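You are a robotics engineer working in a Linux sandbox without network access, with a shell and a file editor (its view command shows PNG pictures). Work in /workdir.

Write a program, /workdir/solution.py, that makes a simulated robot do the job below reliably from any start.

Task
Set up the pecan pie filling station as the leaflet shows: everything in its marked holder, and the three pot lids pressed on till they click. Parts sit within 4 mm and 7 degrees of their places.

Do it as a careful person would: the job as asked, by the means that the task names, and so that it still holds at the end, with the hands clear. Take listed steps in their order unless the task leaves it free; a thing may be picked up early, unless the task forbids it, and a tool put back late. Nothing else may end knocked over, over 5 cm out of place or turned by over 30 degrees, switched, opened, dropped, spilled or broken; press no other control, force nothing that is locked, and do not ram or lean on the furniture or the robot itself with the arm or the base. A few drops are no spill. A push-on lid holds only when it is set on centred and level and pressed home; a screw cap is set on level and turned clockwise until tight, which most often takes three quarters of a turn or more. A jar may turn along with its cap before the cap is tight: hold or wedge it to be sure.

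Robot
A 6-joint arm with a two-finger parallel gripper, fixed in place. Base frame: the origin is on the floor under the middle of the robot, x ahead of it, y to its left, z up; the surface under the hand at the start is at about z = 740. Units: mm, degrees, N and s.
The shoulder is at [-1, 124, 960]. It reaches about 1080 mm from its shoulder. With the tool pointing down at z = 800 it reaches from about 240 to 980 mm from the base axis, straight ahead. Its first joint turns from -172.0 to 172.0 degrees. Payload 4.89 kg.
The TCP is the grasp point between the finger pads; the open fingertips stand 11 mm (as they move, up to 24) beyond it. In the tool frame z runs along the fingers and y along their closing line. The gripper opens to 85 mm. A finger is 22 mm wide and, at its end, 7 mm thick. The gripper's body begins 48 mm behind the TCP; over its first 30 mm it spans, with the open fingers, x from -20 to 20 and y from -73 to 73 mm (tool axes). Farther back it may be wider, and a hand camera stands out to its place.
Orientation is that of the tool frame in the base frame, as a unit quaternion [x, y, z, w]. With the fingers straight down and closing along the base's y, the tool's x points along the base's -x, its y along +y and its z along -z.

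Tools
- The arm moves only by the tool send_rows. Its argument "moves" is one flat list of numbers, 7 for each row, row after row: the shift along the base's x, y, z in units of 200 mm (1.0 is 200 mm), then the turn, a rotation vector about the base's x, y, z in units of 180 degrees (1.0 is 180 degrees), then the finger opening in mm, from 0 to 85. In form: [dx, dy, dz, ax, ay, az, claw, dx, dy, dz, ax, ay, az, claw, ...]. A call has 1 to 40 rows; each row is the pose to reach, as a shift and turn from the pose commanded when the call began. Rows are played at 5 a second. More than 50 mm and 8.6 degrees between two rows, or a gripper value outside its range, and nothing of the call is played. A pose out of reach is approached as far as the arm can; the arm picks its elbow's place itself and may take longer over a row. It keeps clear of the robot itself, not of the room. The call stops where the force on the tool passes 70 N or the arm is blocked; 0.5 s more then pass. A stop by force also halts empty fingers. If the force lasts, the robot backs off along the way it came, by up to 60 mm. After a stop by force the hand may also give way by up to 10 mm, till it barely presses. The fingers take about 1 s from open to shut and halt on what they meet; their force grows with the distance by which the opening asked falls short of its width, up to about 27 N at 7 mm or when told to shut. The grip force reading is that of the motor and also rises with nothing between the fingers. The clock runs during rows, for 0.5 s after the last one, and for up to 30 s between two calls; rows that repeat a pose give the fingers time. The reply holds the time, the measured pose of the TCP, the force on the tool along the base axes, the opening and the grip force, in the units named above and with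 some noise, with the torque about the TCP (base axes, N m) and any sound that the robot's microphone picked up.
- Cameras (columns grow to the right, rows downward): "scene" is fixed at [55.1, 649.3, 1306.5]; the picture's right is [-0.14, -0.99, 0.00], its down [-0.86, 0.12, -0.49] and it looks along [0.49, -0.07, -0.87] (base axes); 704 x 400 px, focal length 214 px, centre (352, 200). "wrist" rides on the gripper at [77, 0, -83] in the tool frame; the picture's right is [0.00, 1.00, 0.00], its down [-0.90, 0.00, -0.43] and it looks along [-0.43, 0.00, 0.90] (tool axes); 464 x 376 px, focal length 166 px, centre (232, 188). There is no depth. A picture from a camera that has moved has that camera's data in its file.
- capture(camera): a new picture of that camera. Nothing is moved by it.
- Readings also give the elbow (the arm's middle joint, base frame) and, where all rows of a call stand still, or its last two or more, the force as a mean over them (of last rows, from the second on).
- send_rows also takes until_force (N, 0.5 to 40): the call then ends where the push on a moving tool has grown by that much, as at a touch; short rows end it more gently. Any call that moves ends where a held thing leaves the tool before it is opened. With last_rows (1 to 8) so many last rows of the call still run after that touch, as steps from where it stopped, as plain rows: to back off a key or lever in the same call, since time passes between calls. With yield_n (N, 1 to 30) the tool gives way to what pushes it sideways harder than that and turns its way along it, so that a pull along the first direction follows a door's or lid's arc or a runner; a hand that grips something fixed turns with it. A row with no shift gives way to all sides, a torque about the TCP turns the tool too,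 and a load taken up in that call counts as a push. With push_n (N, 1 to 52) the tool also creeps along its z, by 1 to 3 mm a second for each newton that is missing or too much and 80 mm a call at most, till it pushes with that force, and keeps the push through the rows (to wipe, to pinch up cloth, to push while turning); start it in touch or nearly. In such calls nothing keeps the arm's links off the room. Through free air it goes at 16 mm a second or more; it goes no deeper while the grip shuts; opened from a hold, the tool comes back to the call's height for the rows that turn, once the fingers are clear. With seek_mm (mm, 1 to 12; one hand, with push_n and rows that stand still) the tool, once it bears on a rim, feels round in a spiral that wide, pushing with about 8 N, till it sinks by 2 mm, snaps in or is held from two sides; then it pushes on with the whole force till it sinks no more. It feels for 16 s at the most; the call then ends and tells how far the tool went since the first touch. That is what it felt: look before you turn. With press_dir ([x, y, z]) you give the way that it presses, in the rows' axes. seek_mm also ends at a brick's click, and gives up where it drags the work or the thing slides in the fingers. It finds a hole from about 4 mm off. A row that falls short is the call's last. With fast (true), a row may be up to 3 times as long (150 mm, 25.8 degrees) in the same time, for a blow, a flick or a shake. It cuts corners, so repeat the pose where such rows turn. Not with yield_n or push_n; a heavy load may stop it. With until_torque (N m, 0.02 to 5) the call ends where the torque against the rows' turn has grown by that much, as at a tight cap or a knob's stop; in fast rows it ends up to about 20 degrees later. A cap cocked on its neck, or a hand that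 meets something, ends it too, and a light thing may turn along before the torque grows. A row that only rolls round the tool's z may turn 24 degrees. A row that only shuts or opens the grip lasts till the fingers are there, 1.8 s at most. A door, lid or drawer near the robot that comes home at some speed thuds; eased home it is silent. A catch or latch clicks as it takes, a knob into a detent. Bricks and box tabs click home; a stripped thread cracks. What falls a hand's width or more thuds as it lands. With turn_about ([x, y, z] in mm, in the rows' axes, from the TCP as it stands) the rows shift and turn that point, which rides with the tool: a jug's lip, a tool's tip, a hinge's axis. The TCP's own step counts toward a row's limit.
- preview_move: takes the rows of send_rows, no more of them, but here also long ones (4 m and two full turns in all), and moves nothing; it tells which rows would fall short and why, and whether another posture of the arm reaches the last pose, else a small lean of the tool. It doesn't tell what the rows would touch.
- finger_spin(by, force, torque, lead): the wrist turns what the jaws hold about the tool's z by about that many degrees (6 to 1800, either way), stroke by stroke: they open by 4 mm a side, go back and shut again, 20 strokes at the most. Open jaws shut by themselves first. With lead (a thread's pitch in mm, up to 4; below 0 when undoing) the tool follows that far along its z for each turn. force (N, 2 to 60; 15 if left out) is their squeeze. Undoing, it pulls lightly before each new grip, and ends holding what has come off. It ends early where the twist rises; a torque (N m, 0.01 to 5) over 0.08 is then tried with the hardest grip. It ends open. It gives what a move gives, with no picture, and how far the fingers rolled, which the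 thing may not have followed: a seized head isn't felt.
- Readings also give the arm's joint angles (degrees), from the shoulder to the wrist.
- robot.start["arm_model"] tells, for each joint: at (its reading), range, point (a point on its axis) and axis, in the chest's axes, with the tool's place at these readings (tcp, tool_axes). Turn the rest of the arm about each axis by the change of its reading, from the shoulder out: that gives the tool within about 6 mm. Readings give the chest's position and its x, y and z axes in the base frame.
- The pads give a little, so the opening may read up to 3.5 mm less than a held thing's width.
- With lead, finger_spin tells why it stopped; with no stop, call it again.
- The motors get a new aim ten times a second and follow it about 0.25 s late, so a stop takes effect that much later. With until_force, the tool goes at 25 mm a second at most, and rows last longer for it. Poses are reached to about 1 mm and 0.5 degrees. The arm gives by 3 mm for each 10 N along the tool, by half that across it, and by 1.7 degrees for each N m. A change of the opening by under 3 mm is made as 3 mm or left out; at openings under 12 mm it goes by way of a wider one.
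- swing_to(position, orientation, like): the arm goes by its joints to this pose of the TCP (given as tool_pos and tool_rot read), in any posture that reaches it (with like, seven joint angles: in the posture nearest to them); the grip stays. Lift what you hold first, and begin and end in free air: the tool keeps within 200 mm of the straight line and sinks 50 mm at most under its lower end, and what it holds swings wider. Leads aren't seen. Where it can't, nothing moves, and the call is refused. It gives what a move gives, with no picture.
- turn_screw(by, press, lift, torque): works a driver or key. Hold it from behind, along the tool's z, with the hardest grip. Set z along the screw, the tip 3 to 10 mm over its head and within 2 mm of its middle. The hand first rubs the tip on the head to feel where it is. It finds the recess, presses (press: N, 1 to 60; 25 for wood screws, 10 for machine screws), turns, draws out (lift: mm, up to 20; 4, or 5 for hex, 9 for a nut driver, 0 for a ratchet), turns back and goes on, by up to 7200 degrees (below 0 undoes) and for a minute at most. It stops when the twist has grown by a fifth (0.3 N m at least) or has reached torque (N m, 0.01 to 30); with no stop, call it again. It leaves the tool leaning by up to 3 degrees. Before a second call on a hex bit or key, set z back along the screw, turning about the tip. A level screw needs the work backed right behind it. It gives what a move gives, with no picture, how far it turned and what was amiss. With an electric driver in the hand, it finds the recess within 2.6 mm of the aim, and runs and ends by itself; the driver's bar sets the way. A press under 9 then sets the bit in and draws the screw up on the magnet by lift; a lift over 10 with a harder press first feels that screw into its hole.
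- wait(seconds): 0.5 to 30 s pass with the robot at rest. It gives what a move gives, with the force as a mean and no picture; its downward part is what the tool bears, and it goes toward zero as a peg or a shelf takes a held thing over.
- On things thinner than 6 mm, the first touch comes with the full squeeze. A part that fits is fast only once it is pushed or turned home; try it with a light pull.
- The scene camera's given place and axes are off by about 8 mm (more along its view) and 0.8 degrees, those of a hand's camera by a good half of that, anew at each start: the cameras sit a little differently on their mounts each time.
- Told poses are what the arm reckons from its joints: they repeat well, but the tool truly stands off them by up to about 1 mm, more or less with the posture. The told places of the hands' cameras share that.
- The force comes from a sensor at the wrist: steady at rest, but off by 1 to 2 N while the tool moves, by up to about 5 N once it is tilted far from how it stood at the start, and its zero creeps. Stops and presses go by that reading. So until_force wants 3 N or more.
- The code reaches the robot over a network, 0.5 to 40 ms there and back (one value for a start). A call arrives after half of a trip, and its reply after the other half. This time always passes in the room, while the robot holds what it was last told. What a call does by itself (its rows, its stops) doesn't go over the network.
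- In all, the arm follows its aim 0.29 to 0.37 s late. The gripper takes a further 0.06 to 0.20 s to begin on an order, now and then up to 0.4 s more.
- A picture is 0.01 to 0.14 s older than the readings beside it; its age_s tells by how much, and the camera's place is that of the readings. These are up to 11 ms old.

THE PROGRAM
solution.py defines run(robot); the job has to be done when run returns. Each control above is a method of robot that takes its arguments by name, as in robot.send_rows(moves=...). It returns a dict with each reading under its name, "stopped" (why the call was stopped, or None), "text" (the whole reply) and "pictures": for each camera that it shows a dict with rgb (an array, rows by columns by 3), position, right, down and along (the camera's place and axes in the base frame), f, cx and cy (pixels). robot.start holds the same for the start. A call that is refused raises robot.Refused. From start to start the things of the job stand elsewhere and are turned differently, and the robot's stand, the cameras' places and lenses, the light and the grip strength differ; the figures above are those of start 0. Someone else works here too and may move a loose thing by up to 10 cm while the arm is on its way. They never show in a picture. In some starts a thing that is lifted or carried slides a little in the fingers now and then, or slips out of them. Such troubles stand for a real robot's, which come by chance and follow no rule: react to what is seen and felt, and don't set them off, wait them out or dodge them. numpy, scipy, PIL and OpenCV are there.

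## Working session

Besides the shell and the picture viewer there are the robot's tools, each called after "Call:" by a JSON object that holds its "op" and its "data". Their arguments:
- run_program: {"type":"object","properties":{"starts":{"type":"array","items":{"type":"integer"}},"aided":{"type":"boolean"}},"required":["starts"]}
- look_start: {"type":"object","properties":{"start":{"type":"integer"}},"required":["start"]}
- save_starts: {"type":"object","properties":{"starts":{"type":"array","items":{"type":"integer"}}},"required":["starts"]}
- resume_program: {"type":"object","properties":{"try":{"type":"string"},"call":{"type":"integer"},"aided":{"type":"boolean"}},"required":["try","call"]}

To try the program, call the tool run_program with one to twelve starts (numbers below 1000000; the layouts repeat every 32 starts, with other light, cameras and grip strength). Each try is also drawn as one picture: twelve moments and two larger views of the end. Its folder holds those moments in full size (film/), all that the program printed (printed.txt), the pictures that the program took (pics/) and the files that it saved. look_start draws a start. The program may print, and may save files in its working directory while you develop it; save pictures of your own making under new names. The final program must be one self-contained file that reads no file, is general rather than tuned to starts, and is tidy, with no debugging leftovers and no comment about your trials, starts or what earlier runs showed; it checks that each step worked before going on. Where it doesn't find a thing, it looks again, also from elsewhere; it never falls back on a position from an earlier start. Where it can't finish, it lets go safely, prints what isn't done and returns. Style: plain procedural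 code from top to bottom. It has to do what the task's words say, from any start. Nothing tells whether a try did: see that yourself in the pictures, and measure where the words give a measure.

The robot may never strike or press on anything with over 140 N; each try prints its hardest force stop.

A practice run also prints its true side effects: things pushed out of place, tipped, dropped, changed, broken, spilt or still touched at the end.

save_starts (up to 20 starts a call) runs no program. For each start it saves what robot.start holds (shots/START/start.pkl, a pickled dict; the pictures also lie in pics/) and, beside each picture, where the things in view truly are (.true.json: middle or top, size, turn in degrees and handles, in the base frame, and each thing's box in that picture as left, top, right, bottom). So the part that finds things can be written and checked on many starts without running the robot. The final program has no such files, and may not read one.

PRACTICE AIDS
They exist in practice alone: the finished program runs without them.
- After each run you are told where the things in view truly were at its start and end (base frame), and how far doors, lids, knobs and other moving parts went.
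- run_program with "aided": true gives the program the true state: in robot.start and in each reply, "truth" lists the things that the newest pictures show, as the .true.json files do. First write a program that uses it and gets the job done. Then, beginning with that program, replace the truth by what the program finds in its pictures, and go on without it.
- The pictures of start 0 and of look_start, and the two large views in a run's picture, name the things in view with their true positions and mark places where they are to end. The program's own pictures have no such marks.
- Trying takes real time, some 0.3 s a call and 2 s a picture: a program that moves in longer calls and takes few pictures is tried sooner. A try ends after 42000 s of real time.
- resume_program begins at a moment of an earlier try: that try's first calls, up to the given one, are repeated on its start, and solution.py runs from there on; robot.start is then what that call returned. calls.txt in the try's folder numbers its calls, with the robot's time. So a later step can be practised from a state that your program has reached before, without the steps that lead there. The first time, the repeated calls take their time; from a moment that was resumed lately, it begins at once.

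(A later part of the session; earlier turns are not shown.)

View /workdir/view/a.png

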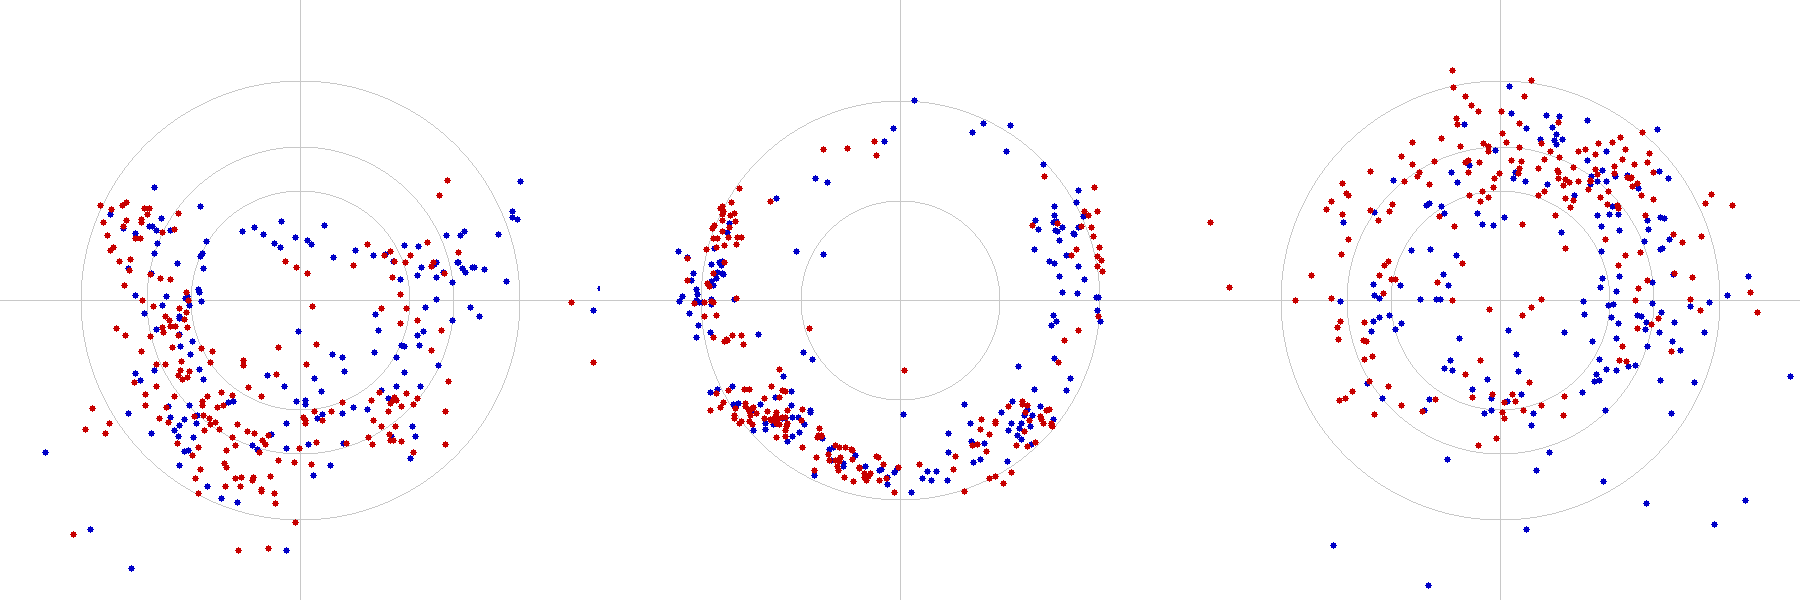

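```bash
cd /workdir && ls && ls dev runs && wc -l src/* && cat dev/mk.sh && cat src/1_shapes.py src/2_arm.py
```

```text
dev
pics
runs
shots
solution.py
src
start0
view
dev:
base.py
col.pkl
col.py
collect.py
creep.py
det.py
det2.py
ed.py
eggframe.py
eggs.py
exp_egg.py
expa.py
feet.py
gt.py
kin.py
lay.py
leaf.py
log.py
m.py
mk.sh
mont.py
off.py
pf.py
res.py
side.py
slides.py
slides2.py
sor.py
t.py
tray.npy
tray2.npy
trayfit.py
trayfit2.py
v.py
z.py

runs:
002_start1
004_start20
005_start20
006_start20
007_start20
008_start20
009_start20
010_start20
011_start0
011_start1
011_start10
011_start11
011_start2
011_start3
011_start4
011_start5
011_start6
011_start7
011_start8
011_start9
012_start5
013_start20
014_start0
014_start1
014_start15
014_start19
014_start24
014_start4
014_start6
014_start9
015_start9
016_start9
017_start24
018_start24
019_start24
020_start32
020_start33
020_start36
020_start38
020_start41
020_start47
020_start51
020_start56
021_start47
022_start47
023_start24
024_start47
024_start51
024_start56
024_start66
024_start67
024_start71
024_start72
024_start74
024_start75
024_start76
025_start47
025_start51
025_start56
025_start66
025_start74
025_start76
  203 src/1_shapes.py
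  223 src/2_arm.py
  212 src/3_camera.py
  223 src/4_find.py
  447 src/5_handle.py
  140 src/6_run.py
 1448 total
#!/bin/bash
cd /workdir; cat src/*.py "$@" > solution.py; (cd /tmp && python3 -c "import runpy; runpy.run_path('/workdir/solution.py')") && wc -l solution.py
"""Sets up the pecan pie filling station: bowl, eggs, bottles, pots, lids and whisk, in the leaflet's order.

Every thing has a model. The model is found in the wrist camera's pictures by its colours, fitted there by its
edges, and used to keep the hand clear of it. Lengths are in mm, angles in degrees and forces in N.
"""
from itertools import islice, product
from types import SimpleNamespace as Record

import cv2
import numpy as np
from scipy.ndimage import gaussian_filter1d
from scipy.spatial.transform import Rotation

TABLE = 740.0
TRAY_TOP = TABLE + 11.6
UP = np.array([0.0, 0.0, 1.0])
AXIS = np.array([60.0, 0.0, 960.0])      # where the arm's first two joints cross
CAMERA = np.array([77.0, 0.0, -83.0])    # the wrist camera in the tool's axes

state = Record()


class Trouble(Exception):
    """A step did not work out."""


# ---------------------------------------------------------------- vectors

def unit(v):
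    v = np.asarray(v, float)
    return v / (np.linalg.norm(v, axis=-1, keepdims=True) + 1e-12)


def turn(axis, angle):
    return Rotation.from_rotvec(unit(axis) * np.radians(angle)).as_matrix()


def heading(angle):
    return np.array([np.cos(np.radians(angle)), np.sin(np.radians(angle)), 0.0])


def bearing(v):
    return np.degrees(np.arctan2(v[1], v[0]))


def between(a, b):
    return np.degrees(np.arccos(np.clip(unit(a) @ unit(b), -1, 1)))


def wrap(angle):
    return (angle + 180) % 360 - 180


def swing(a, b):
    """The shortest rotation that takes direction a to direction b."""
    return turn(np.cross(a, b), between(a, b))


def axes(z, x):
    z = unit(z)
    x = unit(x - z * (z @ x))
    return np.column_stack([x, np.cross(z, x), z])


def pointing_down(yaw, pitch=0.0):
    """The tool's axes with the fingers down, or pitched away from the camera's side."""
    return turn(UP, yaw) @ turn([0, 1, 0], 180 - pitch)


# ---------------------------------------------------------------- models

def turned(rows, at=(0, 0, 0)):
    """A solid of revolution from rows of radius, height and the colour of the stretch that begins there."""
    profile = np.array([row[:2] for row in rows], float)
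    size = profile.max(0)
    mirrored = profile - [[3, 0]] * (profile[:, :1] < 0.01)
    mask = np.zeros((int(size[1] * 4) + 240, int(size[0] * 4) + 120), np.uint8)
    cv2.fillPoly(mask, [np.round((mirrored + [0, 30]) * 64).astype(np.int32)], 1, shift=4)
    field = (cv2.distanceTransform(1 - mask, cv2.DIST_L2, 5) - cv2.distanceTransform(mask, cv2.DIST_L2, 5)) / 4
    return Record(profile=profile, colours=[row[2] for row in rows[:-1]], field=field, at=np.array(at, float),
                  middle=at + UP * size[1] / 2, span=np.hypot(size[0], size[1] / 2))


def ring(at, radius, height, colour, taper=0.0, wall=3.0):
    return turned([(radius - taper, 0, None), (radius - taper + wall, 0, colour), (radius + wall, height, colour),
                   (radius, height, colour), (radius - taper, 0, None)], at)


def slab(at, size, colour, lean=0.0):
    """A box whose top face, of that colour, has its middle at the given point."""
    rot = turn([1, 0, 0], lean)
    half = np.array(size) / 2
    return Record(profile=None, colour=colour, at=np.array(at, float), half=half, rot=rot,
                  middle=at - rot[:, 2] * half[2], span=np.linalg.norm(half))


def pot(label, filling):
    return [turned([(0, 0, None), (25, 0, 'clear'), (27, 3, 'clear'), (27, 44.2, label), (27, 66.5, 'clear'),
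                    (27, 69, 'clear'), (24.3, 74, 'clear'), (24.3, 84, filling), (0, 84, None)])]


def egg():
    s = -np.cos(np.linspace(0, np.pi, 25))
    radius = 21.1 * np.sqrt(1 - s * s) * (1 - 0.13 * s + 0.006 * s * s)
    return [turned([(r, 28.6 * (1 + z), 'shell') for r, z in zip(radius, s)])]


HOLDERS = {'bowl': ring((-110, 22, 0), 55.7, 6, 'black'),
           'egg 1': ring((18, -80, 0), 21.35, 13.8, 'grey', wall=2.55),
           'egg 2': ring((95, -80, 0), 21.35, 13.8, 'grey', wall=2.55),
           'egg 3': ring((172, -80, 0), 21.35, 13.8, 'grey', wall=2.55),
           'syrup': ring((50, 78, 0), 25, 22, 'brown'),
           'bourbon': ring((140, 78, 0), 18, 22, 'orange'),
           'sugar': ring((18, -5, 0), 28.2, 18, 'yellow'),
           'pecans': ring((95, -5, 0), 28.2, 18, 'green'),
           'chocolate': ring((172, -5, 0), 28.2, 18, 'blue'),
           'whisk': ring((-178, -88, 0), 12, 34, 'black')}

MODELS = {
    'tray': [slab((0, 0, 0), (418, 234, 12), 'white')] + list(HOLDERS.values()),
    'leaflet': [slab((0, -23, 131.5), (423, 296, 40), 'paper', lean=60.3), slab((0, 10, 12), (423, 180, 12), None)],
    'flat': [slab((0, 0, 3), (195, 60, 3), 'pulp')] + [ring((x, 0, 3), 21.5, 16, 'pulp', 5) for x in (-65, 0, 65)],
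    'bowl': [turned([(0, 0, None), (43, 0, 'mirror'), (57, 10, 'mirror'), (67, 25, 'mirror'), (75, 45, 'mirror'),
                     (82, 70, 'mirror'), (89.3, 75.3, 'mirror'), (83, 75.5, 'steel'), (0, 75.5, None)])],
    'egg': egg(),
    'cup': [HOLDERS['egg 1']],
    'syrup': [turned([(0, 0, None), (21.6, 0, 'syrup'), (24.1, 2, 'syrup'), (24.1, 29.3, 'cream'), (24.1, 87, 'syrup'),
                      (18.3, 95, 'syrup'), (10.2, 109, 'syrup'), (10.2, 121, None), (12.2, 121, 'cap'),
                      (12.2, 135, 'cap'), (0, 135, None)])],
    'bourbon': [turned([(0, 0, None), (14.7, 0, 'amber'), (16.8, 2, 'amber'), (16.8, 29.4, 'cream'),
                        (16.8, 64.6, 'amber'), (12.9, 78, 'amber'), (11.6, 82, 'amber'), (11.6, 98.7, 'black'),
                        (11.6, 111.5, 'black'), (0, 111.5, None)])],
    'sugar': pot('yellow', 'sugar'),
    'pecans': pot('green', 'pecans'),
    'chocolate': pot('blue', 'chocolate'),
    'lid': [turned([(0, 0, None), (28.7, 0, 'red'), (28.7, 14, 'red'), (0, 14, None)])],
    'whisk': [turned([(0, 0, None), (8.4, 0, 'black'), (10.6, 3, 'black'), (10.6, 93, 'collar'),
                      (10, 107.4, 'collar'), (7.2, 110.4, None), (0, 110.4, None)]),
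              turned([(0, 0, None), (5.5, 0, 'wire'), (15, 39, 'wire'), (26, 84, 'wire'), (20, 106, 'wire'),
                      (0, 116, None)], (0, 0, 111))]}

FIXTURES = ('tray', 'leaflet', 'flat')
EGG_BALL = 20.5    # the radius on which a standing egg rolls


def new_thing(kind, pos, rot):
    return Record(kind=kind, pos=np.array(pos, float), rot=np.array(rot, float), place=None, measured=False)


def part_distance(part, points):
    """How far points in the thing's own axes lie outside one of its parts."""
    if part.profile is None:
        beyond = np.abs((points - part.middle) @ part.rot) - part.half
        return np.linalg.norm(np.maximum(beyond, 0), axis=1) + np.minimum(beyond.max(1), 0)
    points = points - part.at
    row, column = (points[:, 2] + 30) * 4, np.hypot(points[:, 0], points[:, 1]) * 4
    i = np.clip(row + 0.5, 0, part.field.shape[0] - 1).astype(int)
    j = np.minimum(column + 0.5, part.field.shape[1] - 1).astype(int)
    return part.field[i, j] + np.maximum(np.hypot(row - i, column - j) - 1, 0) / 4


def distance(points, things, limit):
    """How far each point lies from the nearest of the things, up to a limit."""
    flat = points.reshape(-1, 3)
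    result = np.full(len(flat), float(limit))
    if not len(flat):
        return result.reshape(points.shape[:-1])
    low, high, square = flat.min(0), flat.max(0), (flat * flat).sum(1)
    for thing in things:
        for part in MODELS[thing.kind]:
            middle, span = thing.pos + thing.rot @ part.middle, part.span + limit
            if np.linalg.norm(middle - np.clip(middle, low, high)) < span:
                near = np.flatnonzero(square - 2 * flat @ middle < span * span - middle @ middle)
                result[near] = np.minimum(result[near], part_distance(part, (flat[near] - thing.pos) @ thing.rot))
    return result.reshape(points.shape[:-1])


def on_profile(part, t, angle):
    """Points of a solid of revolution; t counts along the rows of its profile."""
    rows = np.arange(len(part.profile))
    r, z = np.interp(t, rows, part.profile[:, 0]), np.interp(t, rows, part.profile[:, 1])
    return part.at + np.column_stack([r * np.cos(angle), r * np.sin(angle), z])


def skin(thing, step=6.0):
    """Points all over a round thing."""
    points = []
    for part in MODELS[thing.kind]:
        run = np.r_[0, np.cumsum(np.hypot(*np.diff(part.profile, axis=0).T))]
        t = np.r_[np.arange(len(run)), np.interp(np.arange(0, run[-1], step * 1.5), run, np.arange(len(run)))]
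        count = int(part.profile[:, 0].max() * 6.3 / step / 4 + 1) * 4
        points.append(on_profile(part, np.repeat(t, count), np.tile(np.arange(count) * 2 * np.pi / count, len(t))))
    return thing.pos + np.vstack(points) @ thing.rot.T


def middle_of(thing):
    return thing.pos + thing.rot @ MODELS[thing.kind][0].middle


def tilt_of(thing):
    return between(thing.rot[:, 2], UP)


# ---------------------------------------------------------------- the hand and the arm

def fingertip(opening):
    """How far the fingertips stand beyond the TCP."""
    return np.interp(opening, [0, 30, 43, 55, 70, 85], [24.2, 23.5, 22.2, 20.2, 16.5, 11])


def hand_boxes(opening):
    """The hand as boxes in the tool's axes: lower corner, upper corner and the room that each one wants."""
    tip, y = fingertip(opening), opening / 2
    finger = [((-11, y, tip - 12), (11, y + 7.5, tip), 1.5), ((-11, y, tip - 38), (11, y + 12, tip - 12), 2.5),
              ((-14, y, tip - 48), (14, y + 20, tip - 38), 4), ((-20, y - 6, -55), (20, y + 31, tip - 48), 5),
              ((-20, 30, -100), (20, max(y + 31, 62), -55), 5)]
    other = [((a[0], -b[1], a[2]), (b[0], -a[1], b[2]), room) for a, b, room in finger]
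    return finger + other + [((-20, -42, -80), (20, 42, -48), 4), ((-36, -42, -200), (36, 42, -80), 6),
                             ((-56, -17, -122), (-32, 17, -85), 6), ((36, -10, -130), (66, 10, -105), 6),
                             ((63, -15, -118), (99, 15, -85), 6)]


def hand_points(opening):
    """Points on the hand's faces in the tool's axes, and the room that each one wants."""
    opening = round(opening)
    if opening not in state.hands:
        points, rooms = [], []
        for low, high, room in hand_boxes(opening):
            lines = [np.linspace(a, b, int((b - a) / (3.5 * room)) + 2) for a, b in zip(low, high)]
            grid = np.stack(np.meshgrid(*lines), -1).reshape(-1, 3)
            grid = grid[(np.isclose(grid, low) | np.isclose(grid, high)).any(1)]
            points.append(grid)
            rooms.append(np.full(len(grid), room))
        state.hands[opening] = np.vstack(points), np.concatenate(rooms)
    return state.hands[opening]


def posture(pos, rot):
    """The last joint's angle, the nearness to the arm's limits and points along the arm; None if out of reach."""
    tool = rot[:, 2]
    wrist = pos - 242 * tool - AXIS
    if np.hypot(*wrist[:2]) < 230:
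        return None
    out = heading(bearing(wrist) - np.degrees(np.arcsin(133.3 / np.hypot(*wrist[:2]))))
    side = np.array([-out[1], out[0], 0])
    droop = np.arctan2(-tool @ out, -tool[2])
    link = np.cos(droop) * out - np.sin(droop) * UP
    knuckle = wrist - 99.7 * link
    x, z = knuckle @ out, knuckle[2]
    if x < 168 or np.hypot(x, z) > 812 or abs(tool @ side) > 0.92:
        return None
    bend = np.arccos((x * x + z * z - 425 ** 2 - 392.2 ** 2) / (2 * 425 * 392.2))
    lift = np.arctan2(x, z) - np.arctan2(392.2 * np.sin(bend), 425 + 392.2 * np.cos(bend))
    roll = np.degrees(np.arctan2(rot[:, 0] @ np.cross(link, tool), rot[:, 0] @ -link))
    if abs(roll) > 170 or np.degrees(lift) < -13 or not -60 < np.degrees(lift + bend - droop) < 265:
        return None
    elbow, end = 425 * (np.sin(lift) * out + np.cos(lift) * UP), x * out + z * UP
    points = [*np.linspace(elbow, end, 6), (end + knuckle) / 2, knuckle, knuckle + 20 * side, wrist, wrist + 50 * tool]
    return Record(roll=roll, strain=max(abs(roll) - 120, 210 - x, 0) / 6, points=AXIS + points)


def clearance(poses, opening, things, load=None, limit=25.0):
    """For each pose, the room to spare round the arm, the hand and its load (points in the tool's axes)."""
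    arms = [posture(*pose) for pose in poses]
    result = np.full(len(poses), -999.0)
    able = [i for i, arm in enumerate(arms) if arm]
    if able:
        points, rooms = hand_points(opening)
        if load is not None:
            points, rooms = np.vstack([points, load]), np.r_[rooms, np.zeros(len(load))]
        hand = np.array([poses[i][0] + points @ poses[i][1].T for i in able])
        arm = np.array([arms[i].points for i in able])
        gaps = np.minimum(distance(hand, things, limit + 6) - rooms, 8 * (hand[..., 2] - TABLE - rooms + 0.5))
        arm_gaps = np.minimum(distance(arm, things, limit + 70), arm[..., 2] - TABLE) - 70
        result[able] = np.minimum(np.minimum(gaps.min(1), arm_gaps.min(1)), limit)
    return result


def yaw_of(rot):
    return bearing(-(swing(rot[:, 2], -UP) @ rot)[:, 0])


def line(start, end, step=45.0, angle=7.5, curved=False):
    """Poses from one pose to another, straight or curving round the robot, in steps of at most that size."""
    (p0, r0), (p1, r1) = start, end
    yaw, roll = yaw_of(r0), wrap(yaw_of(r1) - yaw_of(r0))
    sweep = wrap(bearing(p1 - AXIS) - bearing(p0 - AXIS)) * curved
    count = int(max(np.linalg.norm(p1 - p0) / step, max(abs(roll), between(r0[:, 2], r1[:, 2])) / angle)) + 1
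    while True:
        poses = [(AXIS + turn(UP, sweep * f) @ ((p0 - AXIS) * (1 - f) + turn(UP, -sweep) @ (p1 - AXIS) * f),
                  swing(-UP, r0[:, 2] * (1 - f) + r1[:, 2] * f) @ pointing_down(yaw + roll * f))
                 for f in np.arange(count + 1) / count]
        if all(np.linalg.norm(a[0] - b[0]) <= step and np.trace(a[1].T @ b[1]) >= 1 + 2 * np.cos(np.radians(angle))
               for a, b in zip(poses, poses[1:])):
            return poses[1:]
        count += count // 5 + 1


def note(reply):
    """Keeps the readings of a reply; a held thing goes along with the tool."""
    state.reply = reply
    heard = [row for row in reply['text'].split('\n') if row.startswith('heard')]
    state.clicks += any('snap' in row or 'click' in row for row in heard)
    state.tool = np.array(reply['tool_pos'], float), Rotation.from_quat(reply['tool_rot']).as_matrix()
    if state.held:
        pos, rot = state.tool
        state.held.pos, state.held.rot = pos + rot @ state.in_hand[0], rot @ state.in_hand[1]


def rows_for(poses):
    """The rows for these poses; the turns count on past half a turn."""
    pos, rot = state.aim
    rows, last = [], np.zeros(3)
    for p, r in poses:
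        spin = Rotation.from_matrix(r @ rot.T).as_rotvec() / np.pi
        last = spin if np.linalg.norm(spin - last) < 1 else spin - 2 * unit(spin)
        rows += [*(p - pos) / 200, *last, state.opening]
    return [float(value) for value in rows]


def play(poses, opening=None, **options):
    """Sends the tool through the poses. Returns why it was stopped, or None."""
    state.opening = state.opening if opening is None else opening
    for first in range(0, len(poses), 40):
        note(state.robot.send_rows(moves=rows_for(poses[first:first + 40]), **options))
        stopped = state.reply['stopped'] or ('a pose was out of reach' if 'out of reach' in state.reply['text'] else '')
        state.aim = state.tool if stopped else poses[first:first + 40][-1]
        if state.held and ('left the tool' in stopped or state.reply['opening'] < state.opening + 1.2):
            state.lost, state.held = state.held, None
            raise Trouble('it slipped out of the fingers')
        if stopped:
            return stopped
    return None


def move(poses):
    stopped = play(poses + poses[-1:])
    if stopped:
        raise Trouble('the arm was stopped: ' + stopped)


def shift(by, step=20.0):
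    move(line(state.aim, (state.aim[0] + by, state.aim[1]), step=step))


def set_fingers(opening):
    if opening != state.opening and play([state.aim] * 2, opening):
        raise Trouble('the fingers were stopped')


def others(*but):
    return [thing for thing in state.things if not any(thing is one for one in but)]


def load_points():
    return (skin(state.held) - state.tool[0]) @ state.tool[1] if state.held else None


def lifted(pose, height):
    """A pose raised to a height, and drawn in or out as far as the arm needs for that."""
    pos, rot = pose
    out = heading(bearing(pos - AXIS))
    for by in (0, -20, 20, -45, 45, -80, 80, -130, 130):
        above = np.r_[pos[:2], height] + by * out
        if posture(above, rot) and posture(above + 0.3 * by * out, rot):
            return above, rot
    return pose


def detours(start, goal):
    """Yields the corners of ways between two poses: direct, or up, across and down, lowest first."""
    yield [start, goal]
    yaw = yaw_of(start[1]) + wrap(yaw_of(goal[1]) - yaw_of(start[1])) / 2
    for rise in (0, 20, 40, 60, 90, 120, 160, 200, 250, 300):
        height = max(start[0][2], goal[0][2]) + rise
        first, last = lifted(start, height), lifted(goal, height)
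        yield [start, first, last, goal]
        middle = ((first[0] + last[0]) / 2 - AXIS)[:2]
        middle = np.r_[AXIS[:2] + unit(middle) * np.clip(np.hypot(*middle), 480, 760), height]
        for half_turn in (0, 180):
            yield [start, first, (middle, pointing_down(yaw + half_turn)), last, goal]


def through(corners, step, angle):
    return [pose for a, b in zip(corners, corners[1:]) if not (np.allclose(a[0], b[0]) and np.allclose(a[1], b[1]))
            for pose in line(a, b, step, angle, curved=True)] or corners[-1:]


def within_reach(poses):
    """Asks the robot whether its arm can follow these poses."""
    sparse = poses[::-(len(poses) // 40 + 1)][::-1]
    return 'fall short' not in state.robot.preview_move(moves=rows_for(sparse))['text']


def route(goal):
    """The lowest way to a pose that keeps well clear of everything, or else the clearest; None if there is none."""
    things, load, opening = others(state.held), load_points(), state.reply['opening']
    ends = [state.aim, goal]
    end_gaps = clearance(ends, opening, things, load)
    best, best_gap = None, -3.0
    for corners in detours(*ends):
        rows = through(corners, 35 if state.held else 46, 8.2)
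        arms = [posture(*pose) for pose in rows]
        if not all(arms) or any(abs(a.roll - b.roll) > 40 for a, b in zip(arms, arms[1:])):
            continue
        poses = through(corners, 14, 6)
        wanted = np.full(len(poses), 20.0)
        for end, gap in zip(ends, end_gaps):
            away = np.array([np.hypot(*(p - end[0])[:2]) + 1.5 * between(r[:, 0], end[1][:, 0]) for p, r in poses])
            wanted = np.minimum(wanted, np.clip(gap, -6, 3) - 1 + away / 3)
        gap = (clearance(poses, opening, things, load) - wanted).min(initial=0)
        if gap > best_gap and within_reach(rows):
            best, best_gap = rows, gap
            if gap >= 0:
                break
    return best


def travel(goal):
    poses = route(goal)
    if poses is None:
        state.shunned.append(goal)
        raise Trouble('there is no clear way for the arm')
    move(poses)
```

```bash
cd /workdir && cat src/3_camera.py src/4_find.py
```

```text
# ---------------------------------------------------------------- the wrist camera

def take_view():
    picture = state.robot.capture(camera='wrist')['pictures']['wrist']
    return new_view(picture, state.tool, state.reply['opening'])


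def new_view(picture, tool, opening):
    """A picture with its camera's data, its colours for finding edges, and its tints against the table's wood."""
    rgb = picture['rgb'].astype(np.float32)
    logs = np.log(cv2.GaussianBlur(rgb, (0, 0), 0.6) + 12)
    tints = np.dstack([logs.mean(2), logs[..., 0] - logs[..., 1], logs[..., 2] - logs[..., 1]])
    wood = (np.abs(tints - [5.1, 0.2, -0.33]) < [0.6, 0.13, 0.2]).all(2)
    if wood.mean() > 0.03:
        state.wood = np.median(tints[wood], axis=0)
    frame = np.column_stack([picture[name] for name in ('right', 'down', 'along')])
    return Record(lab=cv2.cvtColor(rgb / 255, cv2.COLOR_RGB2Lab) * np.float32([0.45, 1, 1]),
                  tints=(tints - state.wood).astype(np.float32), maps={}, tool=tool, opening=opening,
                  pos=np.array(picture['position'], float), rot=Rotation.from_matrix(frame).as_matrix(),
                  f=picture['f'], centre=np.array([picture['cx'], picture['cy']]) - 0.5)


def camera(view):
    """Where the camera truly was: its told pose, corrected by the fitted mount."""
    return (view.pos + view.rot @ state.mount[:3],
            view.rot @ Rotation.from_rotvec(np.radians(state.mount[3:])).as_matrix())


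def project(view, points):
    eye, rot = camera(view)
    seen = (points - eye) @ rot
    return seen[..., :2] / np.maximum(seen[..., 2:], 0.01) * view.f + view.centre


def pixels(image, places):
    """The image's values at these places, which may lie between pixels; nothing outside it."""
    places = np.clip(places, -9, 9999).astype(np.float32)
    return cv2.remap(image, places[..., 0], places[..., 1], cv2.INTER_LINEAR)


def behind_hand(view, points, margin):
    pos, rot = view.tool
    eye = (camera(view)[0] - pos) @ rot
    rays = (points - pos) @ rot - eye
    hidden = np.zeros(len(points), bool)
    for low, high, _ in hand_boxes(view.opening)[:-2]:
        a, b = (np.array(low) - margin - eye) / (rays + 1e-9), (np.array(high) + margin - eye) / (rays + 1e-9)
        hidden |= np.maximum(np.minimum(a, b).max(1), 0) < np.minimum(np.maximum(a, b).min(1), 1)
    return hidden


def in_sight(view, points, thing, itself=None):
    """Which points of a thing the camera sees: in the picture, and behind neither the hand nor any thing."""
    places = project(view, points)
    seen = (places > 4).all(1) & (places < 2 * view.centre - 4).all(1) & ~behind_hand(view, points, 1.5)
    steps = np.r_[np.arange(1.5, 40, 1.5), np.arange(40, 200, 6)]
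    rays = camera(view)[0] - points[seen]
    along = points[seen, None] + np.minimum(steps, np.linalg.norm(rays, axis=1)[:, None])[..., None] * unit(rays)[:, None]
    rest = [one for one in others(thing, itself) if one is not state.held or np.allclose(view.tool[0], state.tool[0])]
    seen[seen] = (distance(along, [thing], 1).min(1) > -0.7) & (distance(along[:, 3:], rest, 1).min(1) > 0)
    return seen


def viewpoints(target, reach, yaw, slope, aside):
    """Poses that show a point so far aside of the picture's middle, the nearest to the wanted yaw and slope first."""
    options = []
    for swerve, steep, farther in product(range(-180, 180, 10 if reach < 100 else 20), (25, 35, 45, 55, 65, 77, 88),
                                          (1.0, 1.2, 1.6, 2.0)):
        rot = pointing_down(yaw + swerve, 64.5 + aside - steep)
        eye = target + reach * farther * (UP * np.sin(np.radians(steep))
                                          - heading(yaw + swerve) * np.cos(np.radians(steep)))
        cost = abs(swerve) / 30 + abs(steep - slope) / 10 + 5 * (farther - 1)
        options.append((cost, eye - rot @ CAMERA, rot))
    return [option[1:] for option in sorted(options, key=lambda option: option[0])]


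def look(target, reach, yaw, slope, lowest=TABLE + 40, subject=None, taken=()):
    """Takes a picture of a point from about that distance, direction and slope.

    Nothing may stand before the subject, and the direction is none of those of the views taken."""
    opening, room, aside = (20, 7, 22) if reach < 100 else (85, 16, 12.5)
    poses = [pose for pose in viewpoints(target, reach, yaw, slope, aside) if lowest < pose[0][2] < 1160
             and all(abs(pose[1][:, 1] @ view.tool[1][:, 1]) < 0.85 for view in taken)]
    if subject:
        eyes = np.array([pos + rot @ CAMERA for pos, rot in poses])
        sights = np.linspace(target + 30 * unit(eyes - target), eyes, 16)
        poses = [pose for pose, gap in zip(poses, distance(sights, others(subject), 20).min(0)) if gap > 10]
    if opening < state.opening:
        set_fingers(opening)
    for first in range(0, len(poses), 20):
        batch = poses[first:first + 20]
        for pose, gap in zip(batch, clearance(batch, opening, others())):
            way = route(pose) if gap > room else None
            if way:
                move(way)
                set_fingers(opening)
                return take_view()
    raise Trouble('there is no place to look from')


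# ---------------------------------------------------------------- fitting a model to the edges in pictures

FAINT = {None: 0.0, 'wire': 0.0, 'clear': 0.3, 'sugar': 0.3, 'pecans': 0.3, 'chocolate': 0.3}


def slab_outline(part, eye, step):
    """Rows of a point, the edge's direction and its weight, along the top face's sides that turn from the eye."""
    rows = []
    for across, along in ((0, 1), (1, 0)):
        for side in (-1, 1):
            middle, way = part.at + side * part.half[across] * part.rot[:, across], part.rot[:, along]
            if part.colour and side * unit(eye - middle) @ part.rot[:, across] < 0.1:
                rows += [np.r_[middle + run * way, way, 1] for run in np.arange(5 - part.half[along],
                                                                                part.half[along] - 5, 2 * step)]
    return rows


def round_outline(part, eye, step):
    """Such rows for a round part: where its surface turns from the eye, and where it changes colour."""
    eye = eye - part.at
    away, side = np.hypot(*eye[:2]) + 1e-6, np.arctan2(eye[1], eye[0])
    r, z = part.profile.T
    dr, dz = np.diff(r), np.diff(z)
    offset = r[:-1] * dz + dr * (eye[2] - z[:-1])
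    weights = [FAINT.get(colour, 1.0) for colour in part.colours]
    rows = []
    for i, colour in enumerate(part.colours):
        if weights[i] and abs(offset[i]) < abs(dz[i]) * away:
            count = int(np.hypot(dr[i], dz[i]) / step) + 1
            angles = side + np.repeat([-1, 1], count) * np.arccos(offset[i] / dz[i] / away)
            points = on_profile(part, i + np.tile(np.arange(count) + 0.5, 2) / count, angles)
            ways = unit(np.column_stack([dr[i] * np.cos(angles), dr[i] * np.sin(angles), np.full(2 * count, dz[i])]))
            rows.append(np.column_stack([points, ways, np.full(2 * count, weights[i])]))
        if r[i] > 1 and max(weights[i - 1], weights[i]):
            angles = np.arange(0, 2 * np.pi, step / r[i])
            before, after = (dz[k] * away * np.cos(angles) > offset[k] for k in (i - 1, i))
            angles = side + angles[(before != after) | (before & (colour != part.colours[i - 1]))]
            rows.append(np.column_stack([on_profile(part, np.full(len(angles), i), angles), -np.sin(angles),
                                         np.cos(angles), 0 * angles, 0 * angles + max(weights[i - 1], weights[i])]))
    return rows


def outline(thing, view, itself=None):
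    """The points where a thing should show an edge, the edges' normals in the picture, and their weights."""
    eye = (camera(view)[0] - thing.pos) @ thing.rot
    rows = [np.zeros((0, 7))]
    for part in MODELS[thing.kind]:
        step = 2 * np.linalg.norm(eye - part.middle) / view.f
        rows += (slab_outline if part.profile is None else round_outline)(part, eye, step)
    rows = np.vstack(rows)
    sideways = np.linalg.norm(np.cross(rows[:, 3:6], unit(rows[:, :3] - eye)), axis=1)
    points = thing.pos + rows[:, :3] @ thing.rot.T
    keep = in_sight(view, points, thing, itself) & (sideways > 0.2)
    points, ways = points[keep], rows[keep, 3:6] @ thing.rot.T
    normals = unit(project(view, points + 0.1 * ways) - project(view, points)) @ [[0, 1], [-1, 0]]
    return points, normals, (rows[:, 6] * sideways)[keep]


def edge_offsets(view, places, normals, width):
    """How far along each normal the strongest edge lies, and whether there is one."""
    steps = np.arange(-width - 1, width + 1.01, 0.25)
    across = places[:, None] + steps[:, None] * normals[:, None]
    values = sum(pixels(view.lab, across + k * (normals @ [[0, 1], [-1, 0]])[:, None]) for k in (-1, 0, 1)) / 3
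    strength = 4 * np.linalg.norm(gaussian_filter1d(values, 2.2, axis=1, order=1), axis=2)
    peaks = (strength[:, 4:-4] >= strength[:, 3:-5]) & (strength[:, 4:-4] > strength[:, 5:-3])
    merit = peaks * strength[:, 4:-4] * (1 - 0.5 * (steps[4:-4] / width) ** 2)
    rows, best = np.arange(len(places)), merit.argmax(1) + 4
    a, b, c = (strength[rows, best + k] for k in (-1, 0, 1))
    return steps[best] + np.clip((a - c) / (2 * (a - 2 * b + c) - 1e-9), -1, 1) / 4, merit.max(1) > 1.3


def fit(thing, views, freedom, widths=(4, 2.5, 1.5, 1.5), frame=np.eye(3), pivot=None, mount=(0, 0), itself=None):
    """Moves a thing, and if asked the camera's mount, till its outline lies on the edges in the views.

    Freedom is how far it may be expected to shift along and turn about the frame's axes. Returns the share of the
    outline that found an edge, and the length of outline in sight."""
    spread = np.r_[freedom, np.repeat(mount, 3)].astype(float)
    gone = np.zeros(12)
    for width in widths:
        centre = middle_of(thing) if pivot is None else pivot
        slopes, offsets, weights, total = [np.zeros((0, 12))], [[]], [[]], 1e-6
        for view in views:
            points, normals, weight = outline(thing, view, itself)
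            if len(points) < 6:
                continue
            places = project(view, points)
            offset, found = edge_offsets(view, places, normals, width)
            eye, rot = camera(view)
            pull = np.column_stack([normals * view.f, -(normals * (places - view.centre)).sum(1)]) @ rot.T
            depth = (points - eye) @ rot[:, 2]
            coarse = np.maximum(1, 0.8 * view.f / depth)
            pull /= (depth * coarse)[:, None]
            slopes.append(np.hstack([pull @ frame, np.radians(np.cross(points - centre, pull)) @ frame,
                                     -pull @ view.rot, -np.radians(np.cross(points - eye, pull)) @ rot]))
            offsets.append(offset / coarse)
            weights.append(weight * found)
            total += weight.sum()
        slopes, offsets, weights = np.vstack(slopes) * spread, np.concatenate(offsets), np.concatenate(weights)
        change = np.zeros(12)
        for scale in (width, width / 2, width / 3, width / 4, width / 4):
            trust = weights / (1 + ((offsets - slopes @ change) / scale) ** 2)
            change = np.linalg.solve(slopes.T @ (slopes * trust[:, None]) + np.eye(12), slopes.T @ (trust * offsets) - gone)
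        gone += change
        left = np.abs(offsets - slopes @ change)
        share, error = weights[left < 0.7].sum() / total, weights @ np.minimum(left, 0.7) / (weights.sum() + 1e-6)
        change *= spread
        spin = Rotation.from_rotvec(frame @ np.radians(change[3:6])).as_matrix()
        thing.pos, thing.rot = centre + spin @ (thing.pos - centre) + frame @ change[:3], spin @ thing.rot
        state.mount = state.mount + change[6:]
    return share, total, error


# ---------------------------------------------------------------- finding a model by its colours

# Log brightness, red against green and blue against green, each relative to the wood; then how far they may stray.
COLOURS = {'wood': (0.0, 0.0, 0.0, 0.55, 0.07, 0.12), 'plain': (0.05, -0.01, 0.0, 0.5, 0.08, 0.1),
           'white': (0.3, -0.16, 0.22, 0.35, 0.08, 0.11),
           'paper': (0.1, -0.13, 0.19, 0.35, 0.07, 0.09), 'pulp': (-0.08, -0.125, 0.19, 0.35, 0.06, 0.08),
           'steel': (-0.1, -0.17, 0.28, 0.6, 0.07, 0.09), 'wire': (-0.15, -0.05, 0.08, 0.5, 0.08, 0.12),
           'collar': (-0.2, -0.12, 0.2, 0.55, 0.09, 0.13),
           'grey': (-0.45, -0.15, 0.25, 0.4, 0.07, 0.1), 'black': (-1.05, -0.11, 0.22, 0.65, 0.11, 0.14),
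           'red': (-0.3, 0.62, 0.17, 0.5, 0.28, 0.18), 'orange': (-0.65, 0.34, -0.15, 0.45, 0.16, 0.22),
           'yellow': (-0.5, 0.07, -0.7, 0.5, 0.15, 0.4), 'green': (-0.7, -0.42, -0.07, 0.5, 0.22, 0.22),
           'blue': (-0.7, -0.33, 0.58, 0.5, 0.19, 0.22), 'brown': (-1.0, 0.0, 0.15, 0.5, 0.1, 0.12),
           'shell': (-0.15, 0.16, -0.12, 0.45, 0.09, 0.14), 'amber': (-0.55, 0.33, -0.33, 0.5, 0.16, 0.22),
           'syrup': (-1.0, 0.07, 0.04, 0.5, 0.13, 0.2), 'cream': (0.0, -0.02, 0.04, 0.35, 0.11, 0.17),
           'cap': (0.3, -0.16, 0.22, 0.35, 0.09, 0.12), 'sugar': (0.0, 0.05, -0.12, 0.25, 0.07, 0.1),
           'pecans': (-0.7, 0.3, 0.0, 0.45, 0.17, 0.18), 'chocolate': (-0.95, 0.07, 0.18, 0.5, 0.13, 0.15)}
SUNLIT = {'wood': [(0.27, -0.1, 0.05, 0.2, 0.1, 0.12), (0.45, -0.19, 0.22, 0.12, 0.08, 0.15)],
          'shell': [(0.12, 0.09, -0.1, 0.15, 0.07, 0.12)], 'red': [(0.0, 0.36, 0.22, 0.3, 0.17, 0.13)]}

# For each kind: its telling colour, the step of the search, and the tilts at which it can rest.
SEARCH = {'tray': ('white', 14, (0,)), 'leaflet': ('paper', 20, (0,)), 'flat': ('pulp', 10, (0,)),
          'bowl': ('steel', 12, (0,)), 'egg': ('shell', 8, (98, 0)), 'whisk': ('black', 7, (86,)),
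          'syrup': ('cap', 7, (0, 90)), 'bourbon': ('black', 7, (0, 90)), 'lid': ('red', 8, (0,)),
          'sugar': ('yellow', 8, (0, 90)), 'pecans': ('green', 8, (0, 90)), 'chocolate': ('blue', 8, (0, 90))}


def colour_map(view, colour):
    """How much each pixel looks like a colour, and beside that whether the hand leaves it free."""
    if not view.maps:
        eye, rot = camera(view)
        height, width = view.tints.shape[:2]
        grid = np.stack(np.meshgrid(np.arange(1.5, width, 4), np.arange(1.5, height, 4)), -1)
        rays = np.dstack([(grid - view.centre) / view.f, np.ones(grid.shape[:2])]).reshape(-1, 3) @ rot.T
        free = ~behind_hand(view, eye + 400 * rays, 3).reshape(grid.shape[:2])
        view.maps['free'] = cv2.resize(np.float32(free), (width, height))
    if colour not in view.maps:
        shades = np.float32([COLOURS[colour]] + SUNLIT.get(colour, []))
        stray = np.min([(((view.tints - shade[:3]) / shade[3:]) ** 2).sum(2) for shade in shades], axis=0)
        view.maps[colour] = np.uint8(255 * np.dstack([view.maps['free'] / (1 + stray ** 2), view.maps['free']]))
    return view.maps[colour]


def patches(thing):
    """For each colour, points of a thing that have it, with their normals; 'wood' is the table round it."""
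    found = {}
    for part in MODELS[thing.kind]:
        if part.profile is None:
            if not part.colour:
                continue
            grid = np.array([(x, y, 0) for x in (-0.94, -0.5, 0, 0.5, 0.94) for y in (-0.9, -0.3, 0.3, 0.9)])
            points = part.at + grid * part.half @ part.rot.T
            found.setdefault(part.colour, []).append(np.hstack([points, np.tile(part.rot[:, 2], (len(grid), 1))]))
            continue
        for i, (colour, (dr, dz)) in enumerate(zip(part.colours, np.diff(part.profile, axis=0))):
            if colour in COLOURS and np.hypot(dr, dz) > (2 if thing.kind == 'egg' else 3.5):
                count = 4 if thing.kind == 'egg' else 6 if thing.kind in FIXTURES else 24 if thing.kind == 'bowl' else 12
                angles = 2 * np.pi * (np.arange(count) + i / 2) / count
                normals = unit(np.column_stack([dz * np.cos(angles), dz * np.sin(angles), np.full(count, -dr)]))
                inset = min(0.3, 4 / np.hypot(dr, dz))
                points = on_profile(part, i + np.resize([inset, 1 - inset, inset, 0.5], count), angles)
                found.setdefault(colour, []).append(np.hstack([points, normals]))
    found = {colour: np.vstack(rows) for colour, rows in found.items()}
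    found = {colour: (thing.pos + rows[:, :3] @ thing.rot.T, rows[:, 3:] @ thing.rot.T) for colour, rows in found.items()}
    fixture = thing.kind in FIXTURES
    body = np.vstack([points for points, _ in found.values()]) if fixture else skin(thing)
    low, high = body.min(0) - (26 if fixture else 14), body.max(0) + (26 if fixture else 14)
    ways = np.array([heading(angle) for angle in range(0, 360, 15 if fixture else 30)])
    edge = np.clip(1.6 * ways, -1, 1) if fixture or tilt_of(thing) > 1 else ways
    found['wood'] = (low + high + edge * (high - low)) / 2 * [1, 1, 0] + TABLE * UP, unit(UP + ways * min(1, (body[:, 2].max() - TABLE) / 80) ** 2)
    return {colour: (points[normals[:, 2] > -0.4], normals[normals[:, 2] > -0.4])
            for colour, (points, normals) in found.items()}


def colour_share(colour, points, normals, views):
    """For each row of points, how much of what the views see of them has the colour."""
    sums = np.tile([0.002, 0.03], (len(points), 1)) * points.shape[1]
    for view in views:
        facing = np.einsum('ijk,ijk->ij', normals, unit(camera(view)[0] - points))
        values = pixels(colour_map(view, colour), project(view, points))
        sums += np.einsum('ij,ijk->ik', np.maximum(facing - 0.1, 0) / 255, values)
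    return sums[:, 0] / sums[:, 1]


def colour_scores(groups, spots, views):
    """How well the views bear out the patches when they are put at each spot (x, y, yaw)."""
    if not 0 < len(spots) <= 2000:
        return np.hstack([[]] + [colour_scores(groups, spots[i:i + 2000], views) for i in range(0, len(spots), 2000)])
    cos, sin = np.cos(np.radians(spots[:, 2:])), np.sin(np.radians(spots[:, 2:]))
    shares = {}
    for colour, pair in groups.items():
        points, normals = (np.dstack([cos * v[:, 0] - sin * v[:, 1], sin * v[:, 0] + cos * v[:, 1], 0 * cos + v[:, 2]])
                           for v in pair)
        points[..., :2] += spots[:, None, :2]
        shares[colour] = colour_share(colour, points, normals, views)
    wood = 0.25 + 0.75 * shares.pop('wood', 1.0)
    return wood * np.exp(np.log(0.03 + np.array(list(shares.values()))).mean(0))


def find_table(views):
    """The outline of the table top, from where the views show wood at its height."""
    lines = np.arange(-1300.0, 1300, 10)
    grid = np.stack(np.meshgrid(lines, lines, [TABLE]), -1)
    wood = np.array([colour_share('plain', row, 0 * row + UP, views) for row in grid]) > 0.4
    wood = cv2.morphologyEx(np.uint8(wood), cv2.MORPH_OPEN, np.ones((3, 3)))
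    _, labels, sizes, _ = cv2.connectedComponentsWithStats(cv2.dilate(wood, np.ones((7, 7))))
    if len(sizes) < 2:
        return None
    top = (labels == 1 + sizes[1:, 4].argmax()) & (wood > 0)
    corners = cv2.boxPoints(cv2.minAreaRect(np.float32(grid[top][:, 0, :2])))
    corners = cv2.convexHull(corners)[:, 0].astype(float)
    for _, i in product(range(40), range(len(corners))):
        # Sunlight bleaches the wood, so each side moves on out as long as such wood lies beyond it.
        side = corners[[i - 1, i]] + 10 * unit(corners[i - 1] - corners[i - 2])
        strip = np.c_[np.linspace(*side, 60), np.full(60, TABLE)][None]
        if colour_share('wood', strip, 0 * strip + UP, views)[0] > 0.4:
            corners[[i - 1, i]] = side
    return corners


def inside_table(points):
    """How far points lie within the table's outline."""
    sides = unit(np.roll(state.table, -1, axis=0) - state.table)
    offsets = points[..., None, :2] - state.table
    return (sides[:, 0] * offsets[..., 1] - sides[:, 1] * offsets[..., 0]).min(-1)


def on_table(points):
    """How likely it is that a thing rests at these points, going by the table's edge."""
    return np.clip(0.65 + inside_table(points) / 60, 0, 1)


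def guesses(kind, tilt, floor, views, around, radius):
    """Yields poses of a kind that rests at this tilt and height, the likeliest by colour first, with their scores."""
    key, step, _ = SEARCH[kind]
    model = new_thing(kind, UP * floor, turn([0, 1, 0], tilt))
    if kind not in FIXTURES:
        model.pos[2] += floor - skin(model)[:, 2].min()
    symmetric = tilt == 0 and kind not in FIXTURES
    model.pos[:2] -= patches(model)[key][0].mean(0)[:2] * (not symmetric)
    groups = patches(model)
    rough = {colour: groups[colour] for colour in (key, 'wood')} if kind in FIXTURES else groups

    lines = np.arange(-radius, radius + 1, step)
    spots = np.stack(np.meshgrid(around[0] + lines, around[1] + lines, [0]), -1).reshape(-1, 3)
    spots = spots[(np.hypot(*(spots[:, :2] - around[:2]).T) <= radius) & (inside_table(spots) > -25)]
    spots = spots[distance(spots + (floor + 6) * UP, [one for one in state.things if one.kind != 'flat'], 1) > 0]
    core = np.array([heading(angle) for angle in range(0, 360, 90)]) * (30 if kind in FIXTURES else step)
    core = {key: groups[key] if symmetric else (core + groups[key][0][:, 2].mean() * UP, 0 * core + UP)}
    spots = spots[colour_scores(core, spots, views) > 0.13]
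    spots = np.vstack([spots + [0, 0, yaw] for yaw in range(0, 360, 360 if symmetric else 45 if kind == 'egg' else 15)])
    scores = colour_scores(rough, spots, views) * on_table(spots)

    fine = np.stack(np.meshgrid(range(-2, 3), range(-2, 3), [0] if symmetric else range(-2, 3)), -1).reshape(-1, 3)
    rounds = [(rough, 0.4, 4), (groups, 0.35, 1.5), (groups, 0.12, 0.6)]
    while scores.max(initial=0) > 0.1:
        spot, score = spots[scores.argmax()], scores.max()
        alike = (np.abs(wrap(spots[:, 2] - spot[2])) < 100) | (kind in ('egg', 'flat'))
        scores[(np.hypot(*(spots - spot)[:, :2].T) < 4 * step) & alike] = 0
        for used, along, round_ in rounds:
            near = spot + fine * [along * step, along * step, round_]
            spot = near[colour_scores(used, near, views).argmax()]
        spin = turn(UP, spot[2])
        yield score, new_thing(kind, spin @ model.pos + [spot[0], spot[1], 0], spin @ model.rot)


def best_fit(thing, trials, views, freedom, widths):
    """Fits a thing from several starting poses and keeps the best."""
    results = [fit(trial, views, freedom, widths, itself=thing) for trial in trials]
    best = np.argmax([share - error for share, _, error in results])
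    thing.pos, thing.rot = trials[best].pos, trials[best].rot
    return results[best]


def settle(thing, views, widths=(4, 3, 2, 1.5, 1.5)):
    """Fits a thing that rests on the table; an egg may stand in the flat or lie and point any way."""
    yaw, middle = bearing(thing.rot[:, 2]), middle_of(thing)
    if thing.kind == 'egg':
        standing = [(0, 0), (0, 180)] if middle[2] > TABLE + 25 else []
        rots = [turn(UP, yaw + angle) @ turn([0, 1, 0], tilt)
                for angle, tilt in [(angle, 98) for angle in range(0, 360, 60)] + standing]
        trials = [new_thing('egg', middle - rot @ MODELS['egg'][0].middle, rot) for rot in rots]
        return best_fit(thing, trials, views, [4, 4, 2.5, 12, 12, 20], widths)
    freedom = [5, 5, 0, 0, 0, 5 if tilt_of(thing) > 1 or thing.kind in FIXTURES else 0]
    result = fit(thing, views, freedom, widths)
    if tilt_of(thing) < 45 or result[0] < 0.4:
        return result
    trials = [new_thing(thing.kind, thing.pos + slide * heading(yaw), thing.rot) for slide in range(-18, 19, 6)]
    return best_fit(thing, trials, views, freedom, widths)


def search(kind, views, around, radius, count=1, fallen=False):
    """Up to so many things of a kind that the views show and that are not known yet, the surest first."""
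    tilts = SEARCH[kind][2] if fallen or kind == 'egg' else SEARCH[kind][2][:1]
    floors = (TRAY_TOP,) if kind == 'tray' else (TABLE, TRAY_TOP + 6) if fallen else (TABLE,)
    found, rated = [], []
    for tilt, floor in product(tilts, floors):
        floor += 3.5 * (kind == 'egg' and tilt == 0)
        for score, thing in islice(guesses(kind, tilt, floor, views, around, radius), 60):
            if len(found) == count and found[-1].merit > 1.1 * score:
                break
            if overlaps(thing, state.things):
                continue
            share, length, error = settle(thing, views)
            if floor > TRAY_TOP and kind != 'egg':
                share, length, error = fit(thing, views, [5, 5, 5, 8, 8, 8])
            colour = colour_scores(patches(thing), np.zeros((1, 3)), views)[0]
            thing.merit = colour ** 0.5 * share * (1.2 - error) * min(1, length / 30) * on_table(middle_of(thing))
            rated.append(thing)
            found = []
            for one in sorted(rated, key=lambda one: -one.merit):
                if one.merit > 0.15 and len(found) < count and not overlaps(one, state.things + found):
                    found.append(one)
    return found


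def overlaps(thing, things):
    """Whether a thing would lie deep inside any of these."""
    if thing.kind in FIXTURES:
        points = patches(thing)[SEARCH[thing.kind][0]][0]
        return distance(points, [one for one in things if one.kind in FIXTURES], 20).min() < 8
    return distance(np.vstack([skin(thing), middle_of(thing)]), things, 1).min() < -7
```

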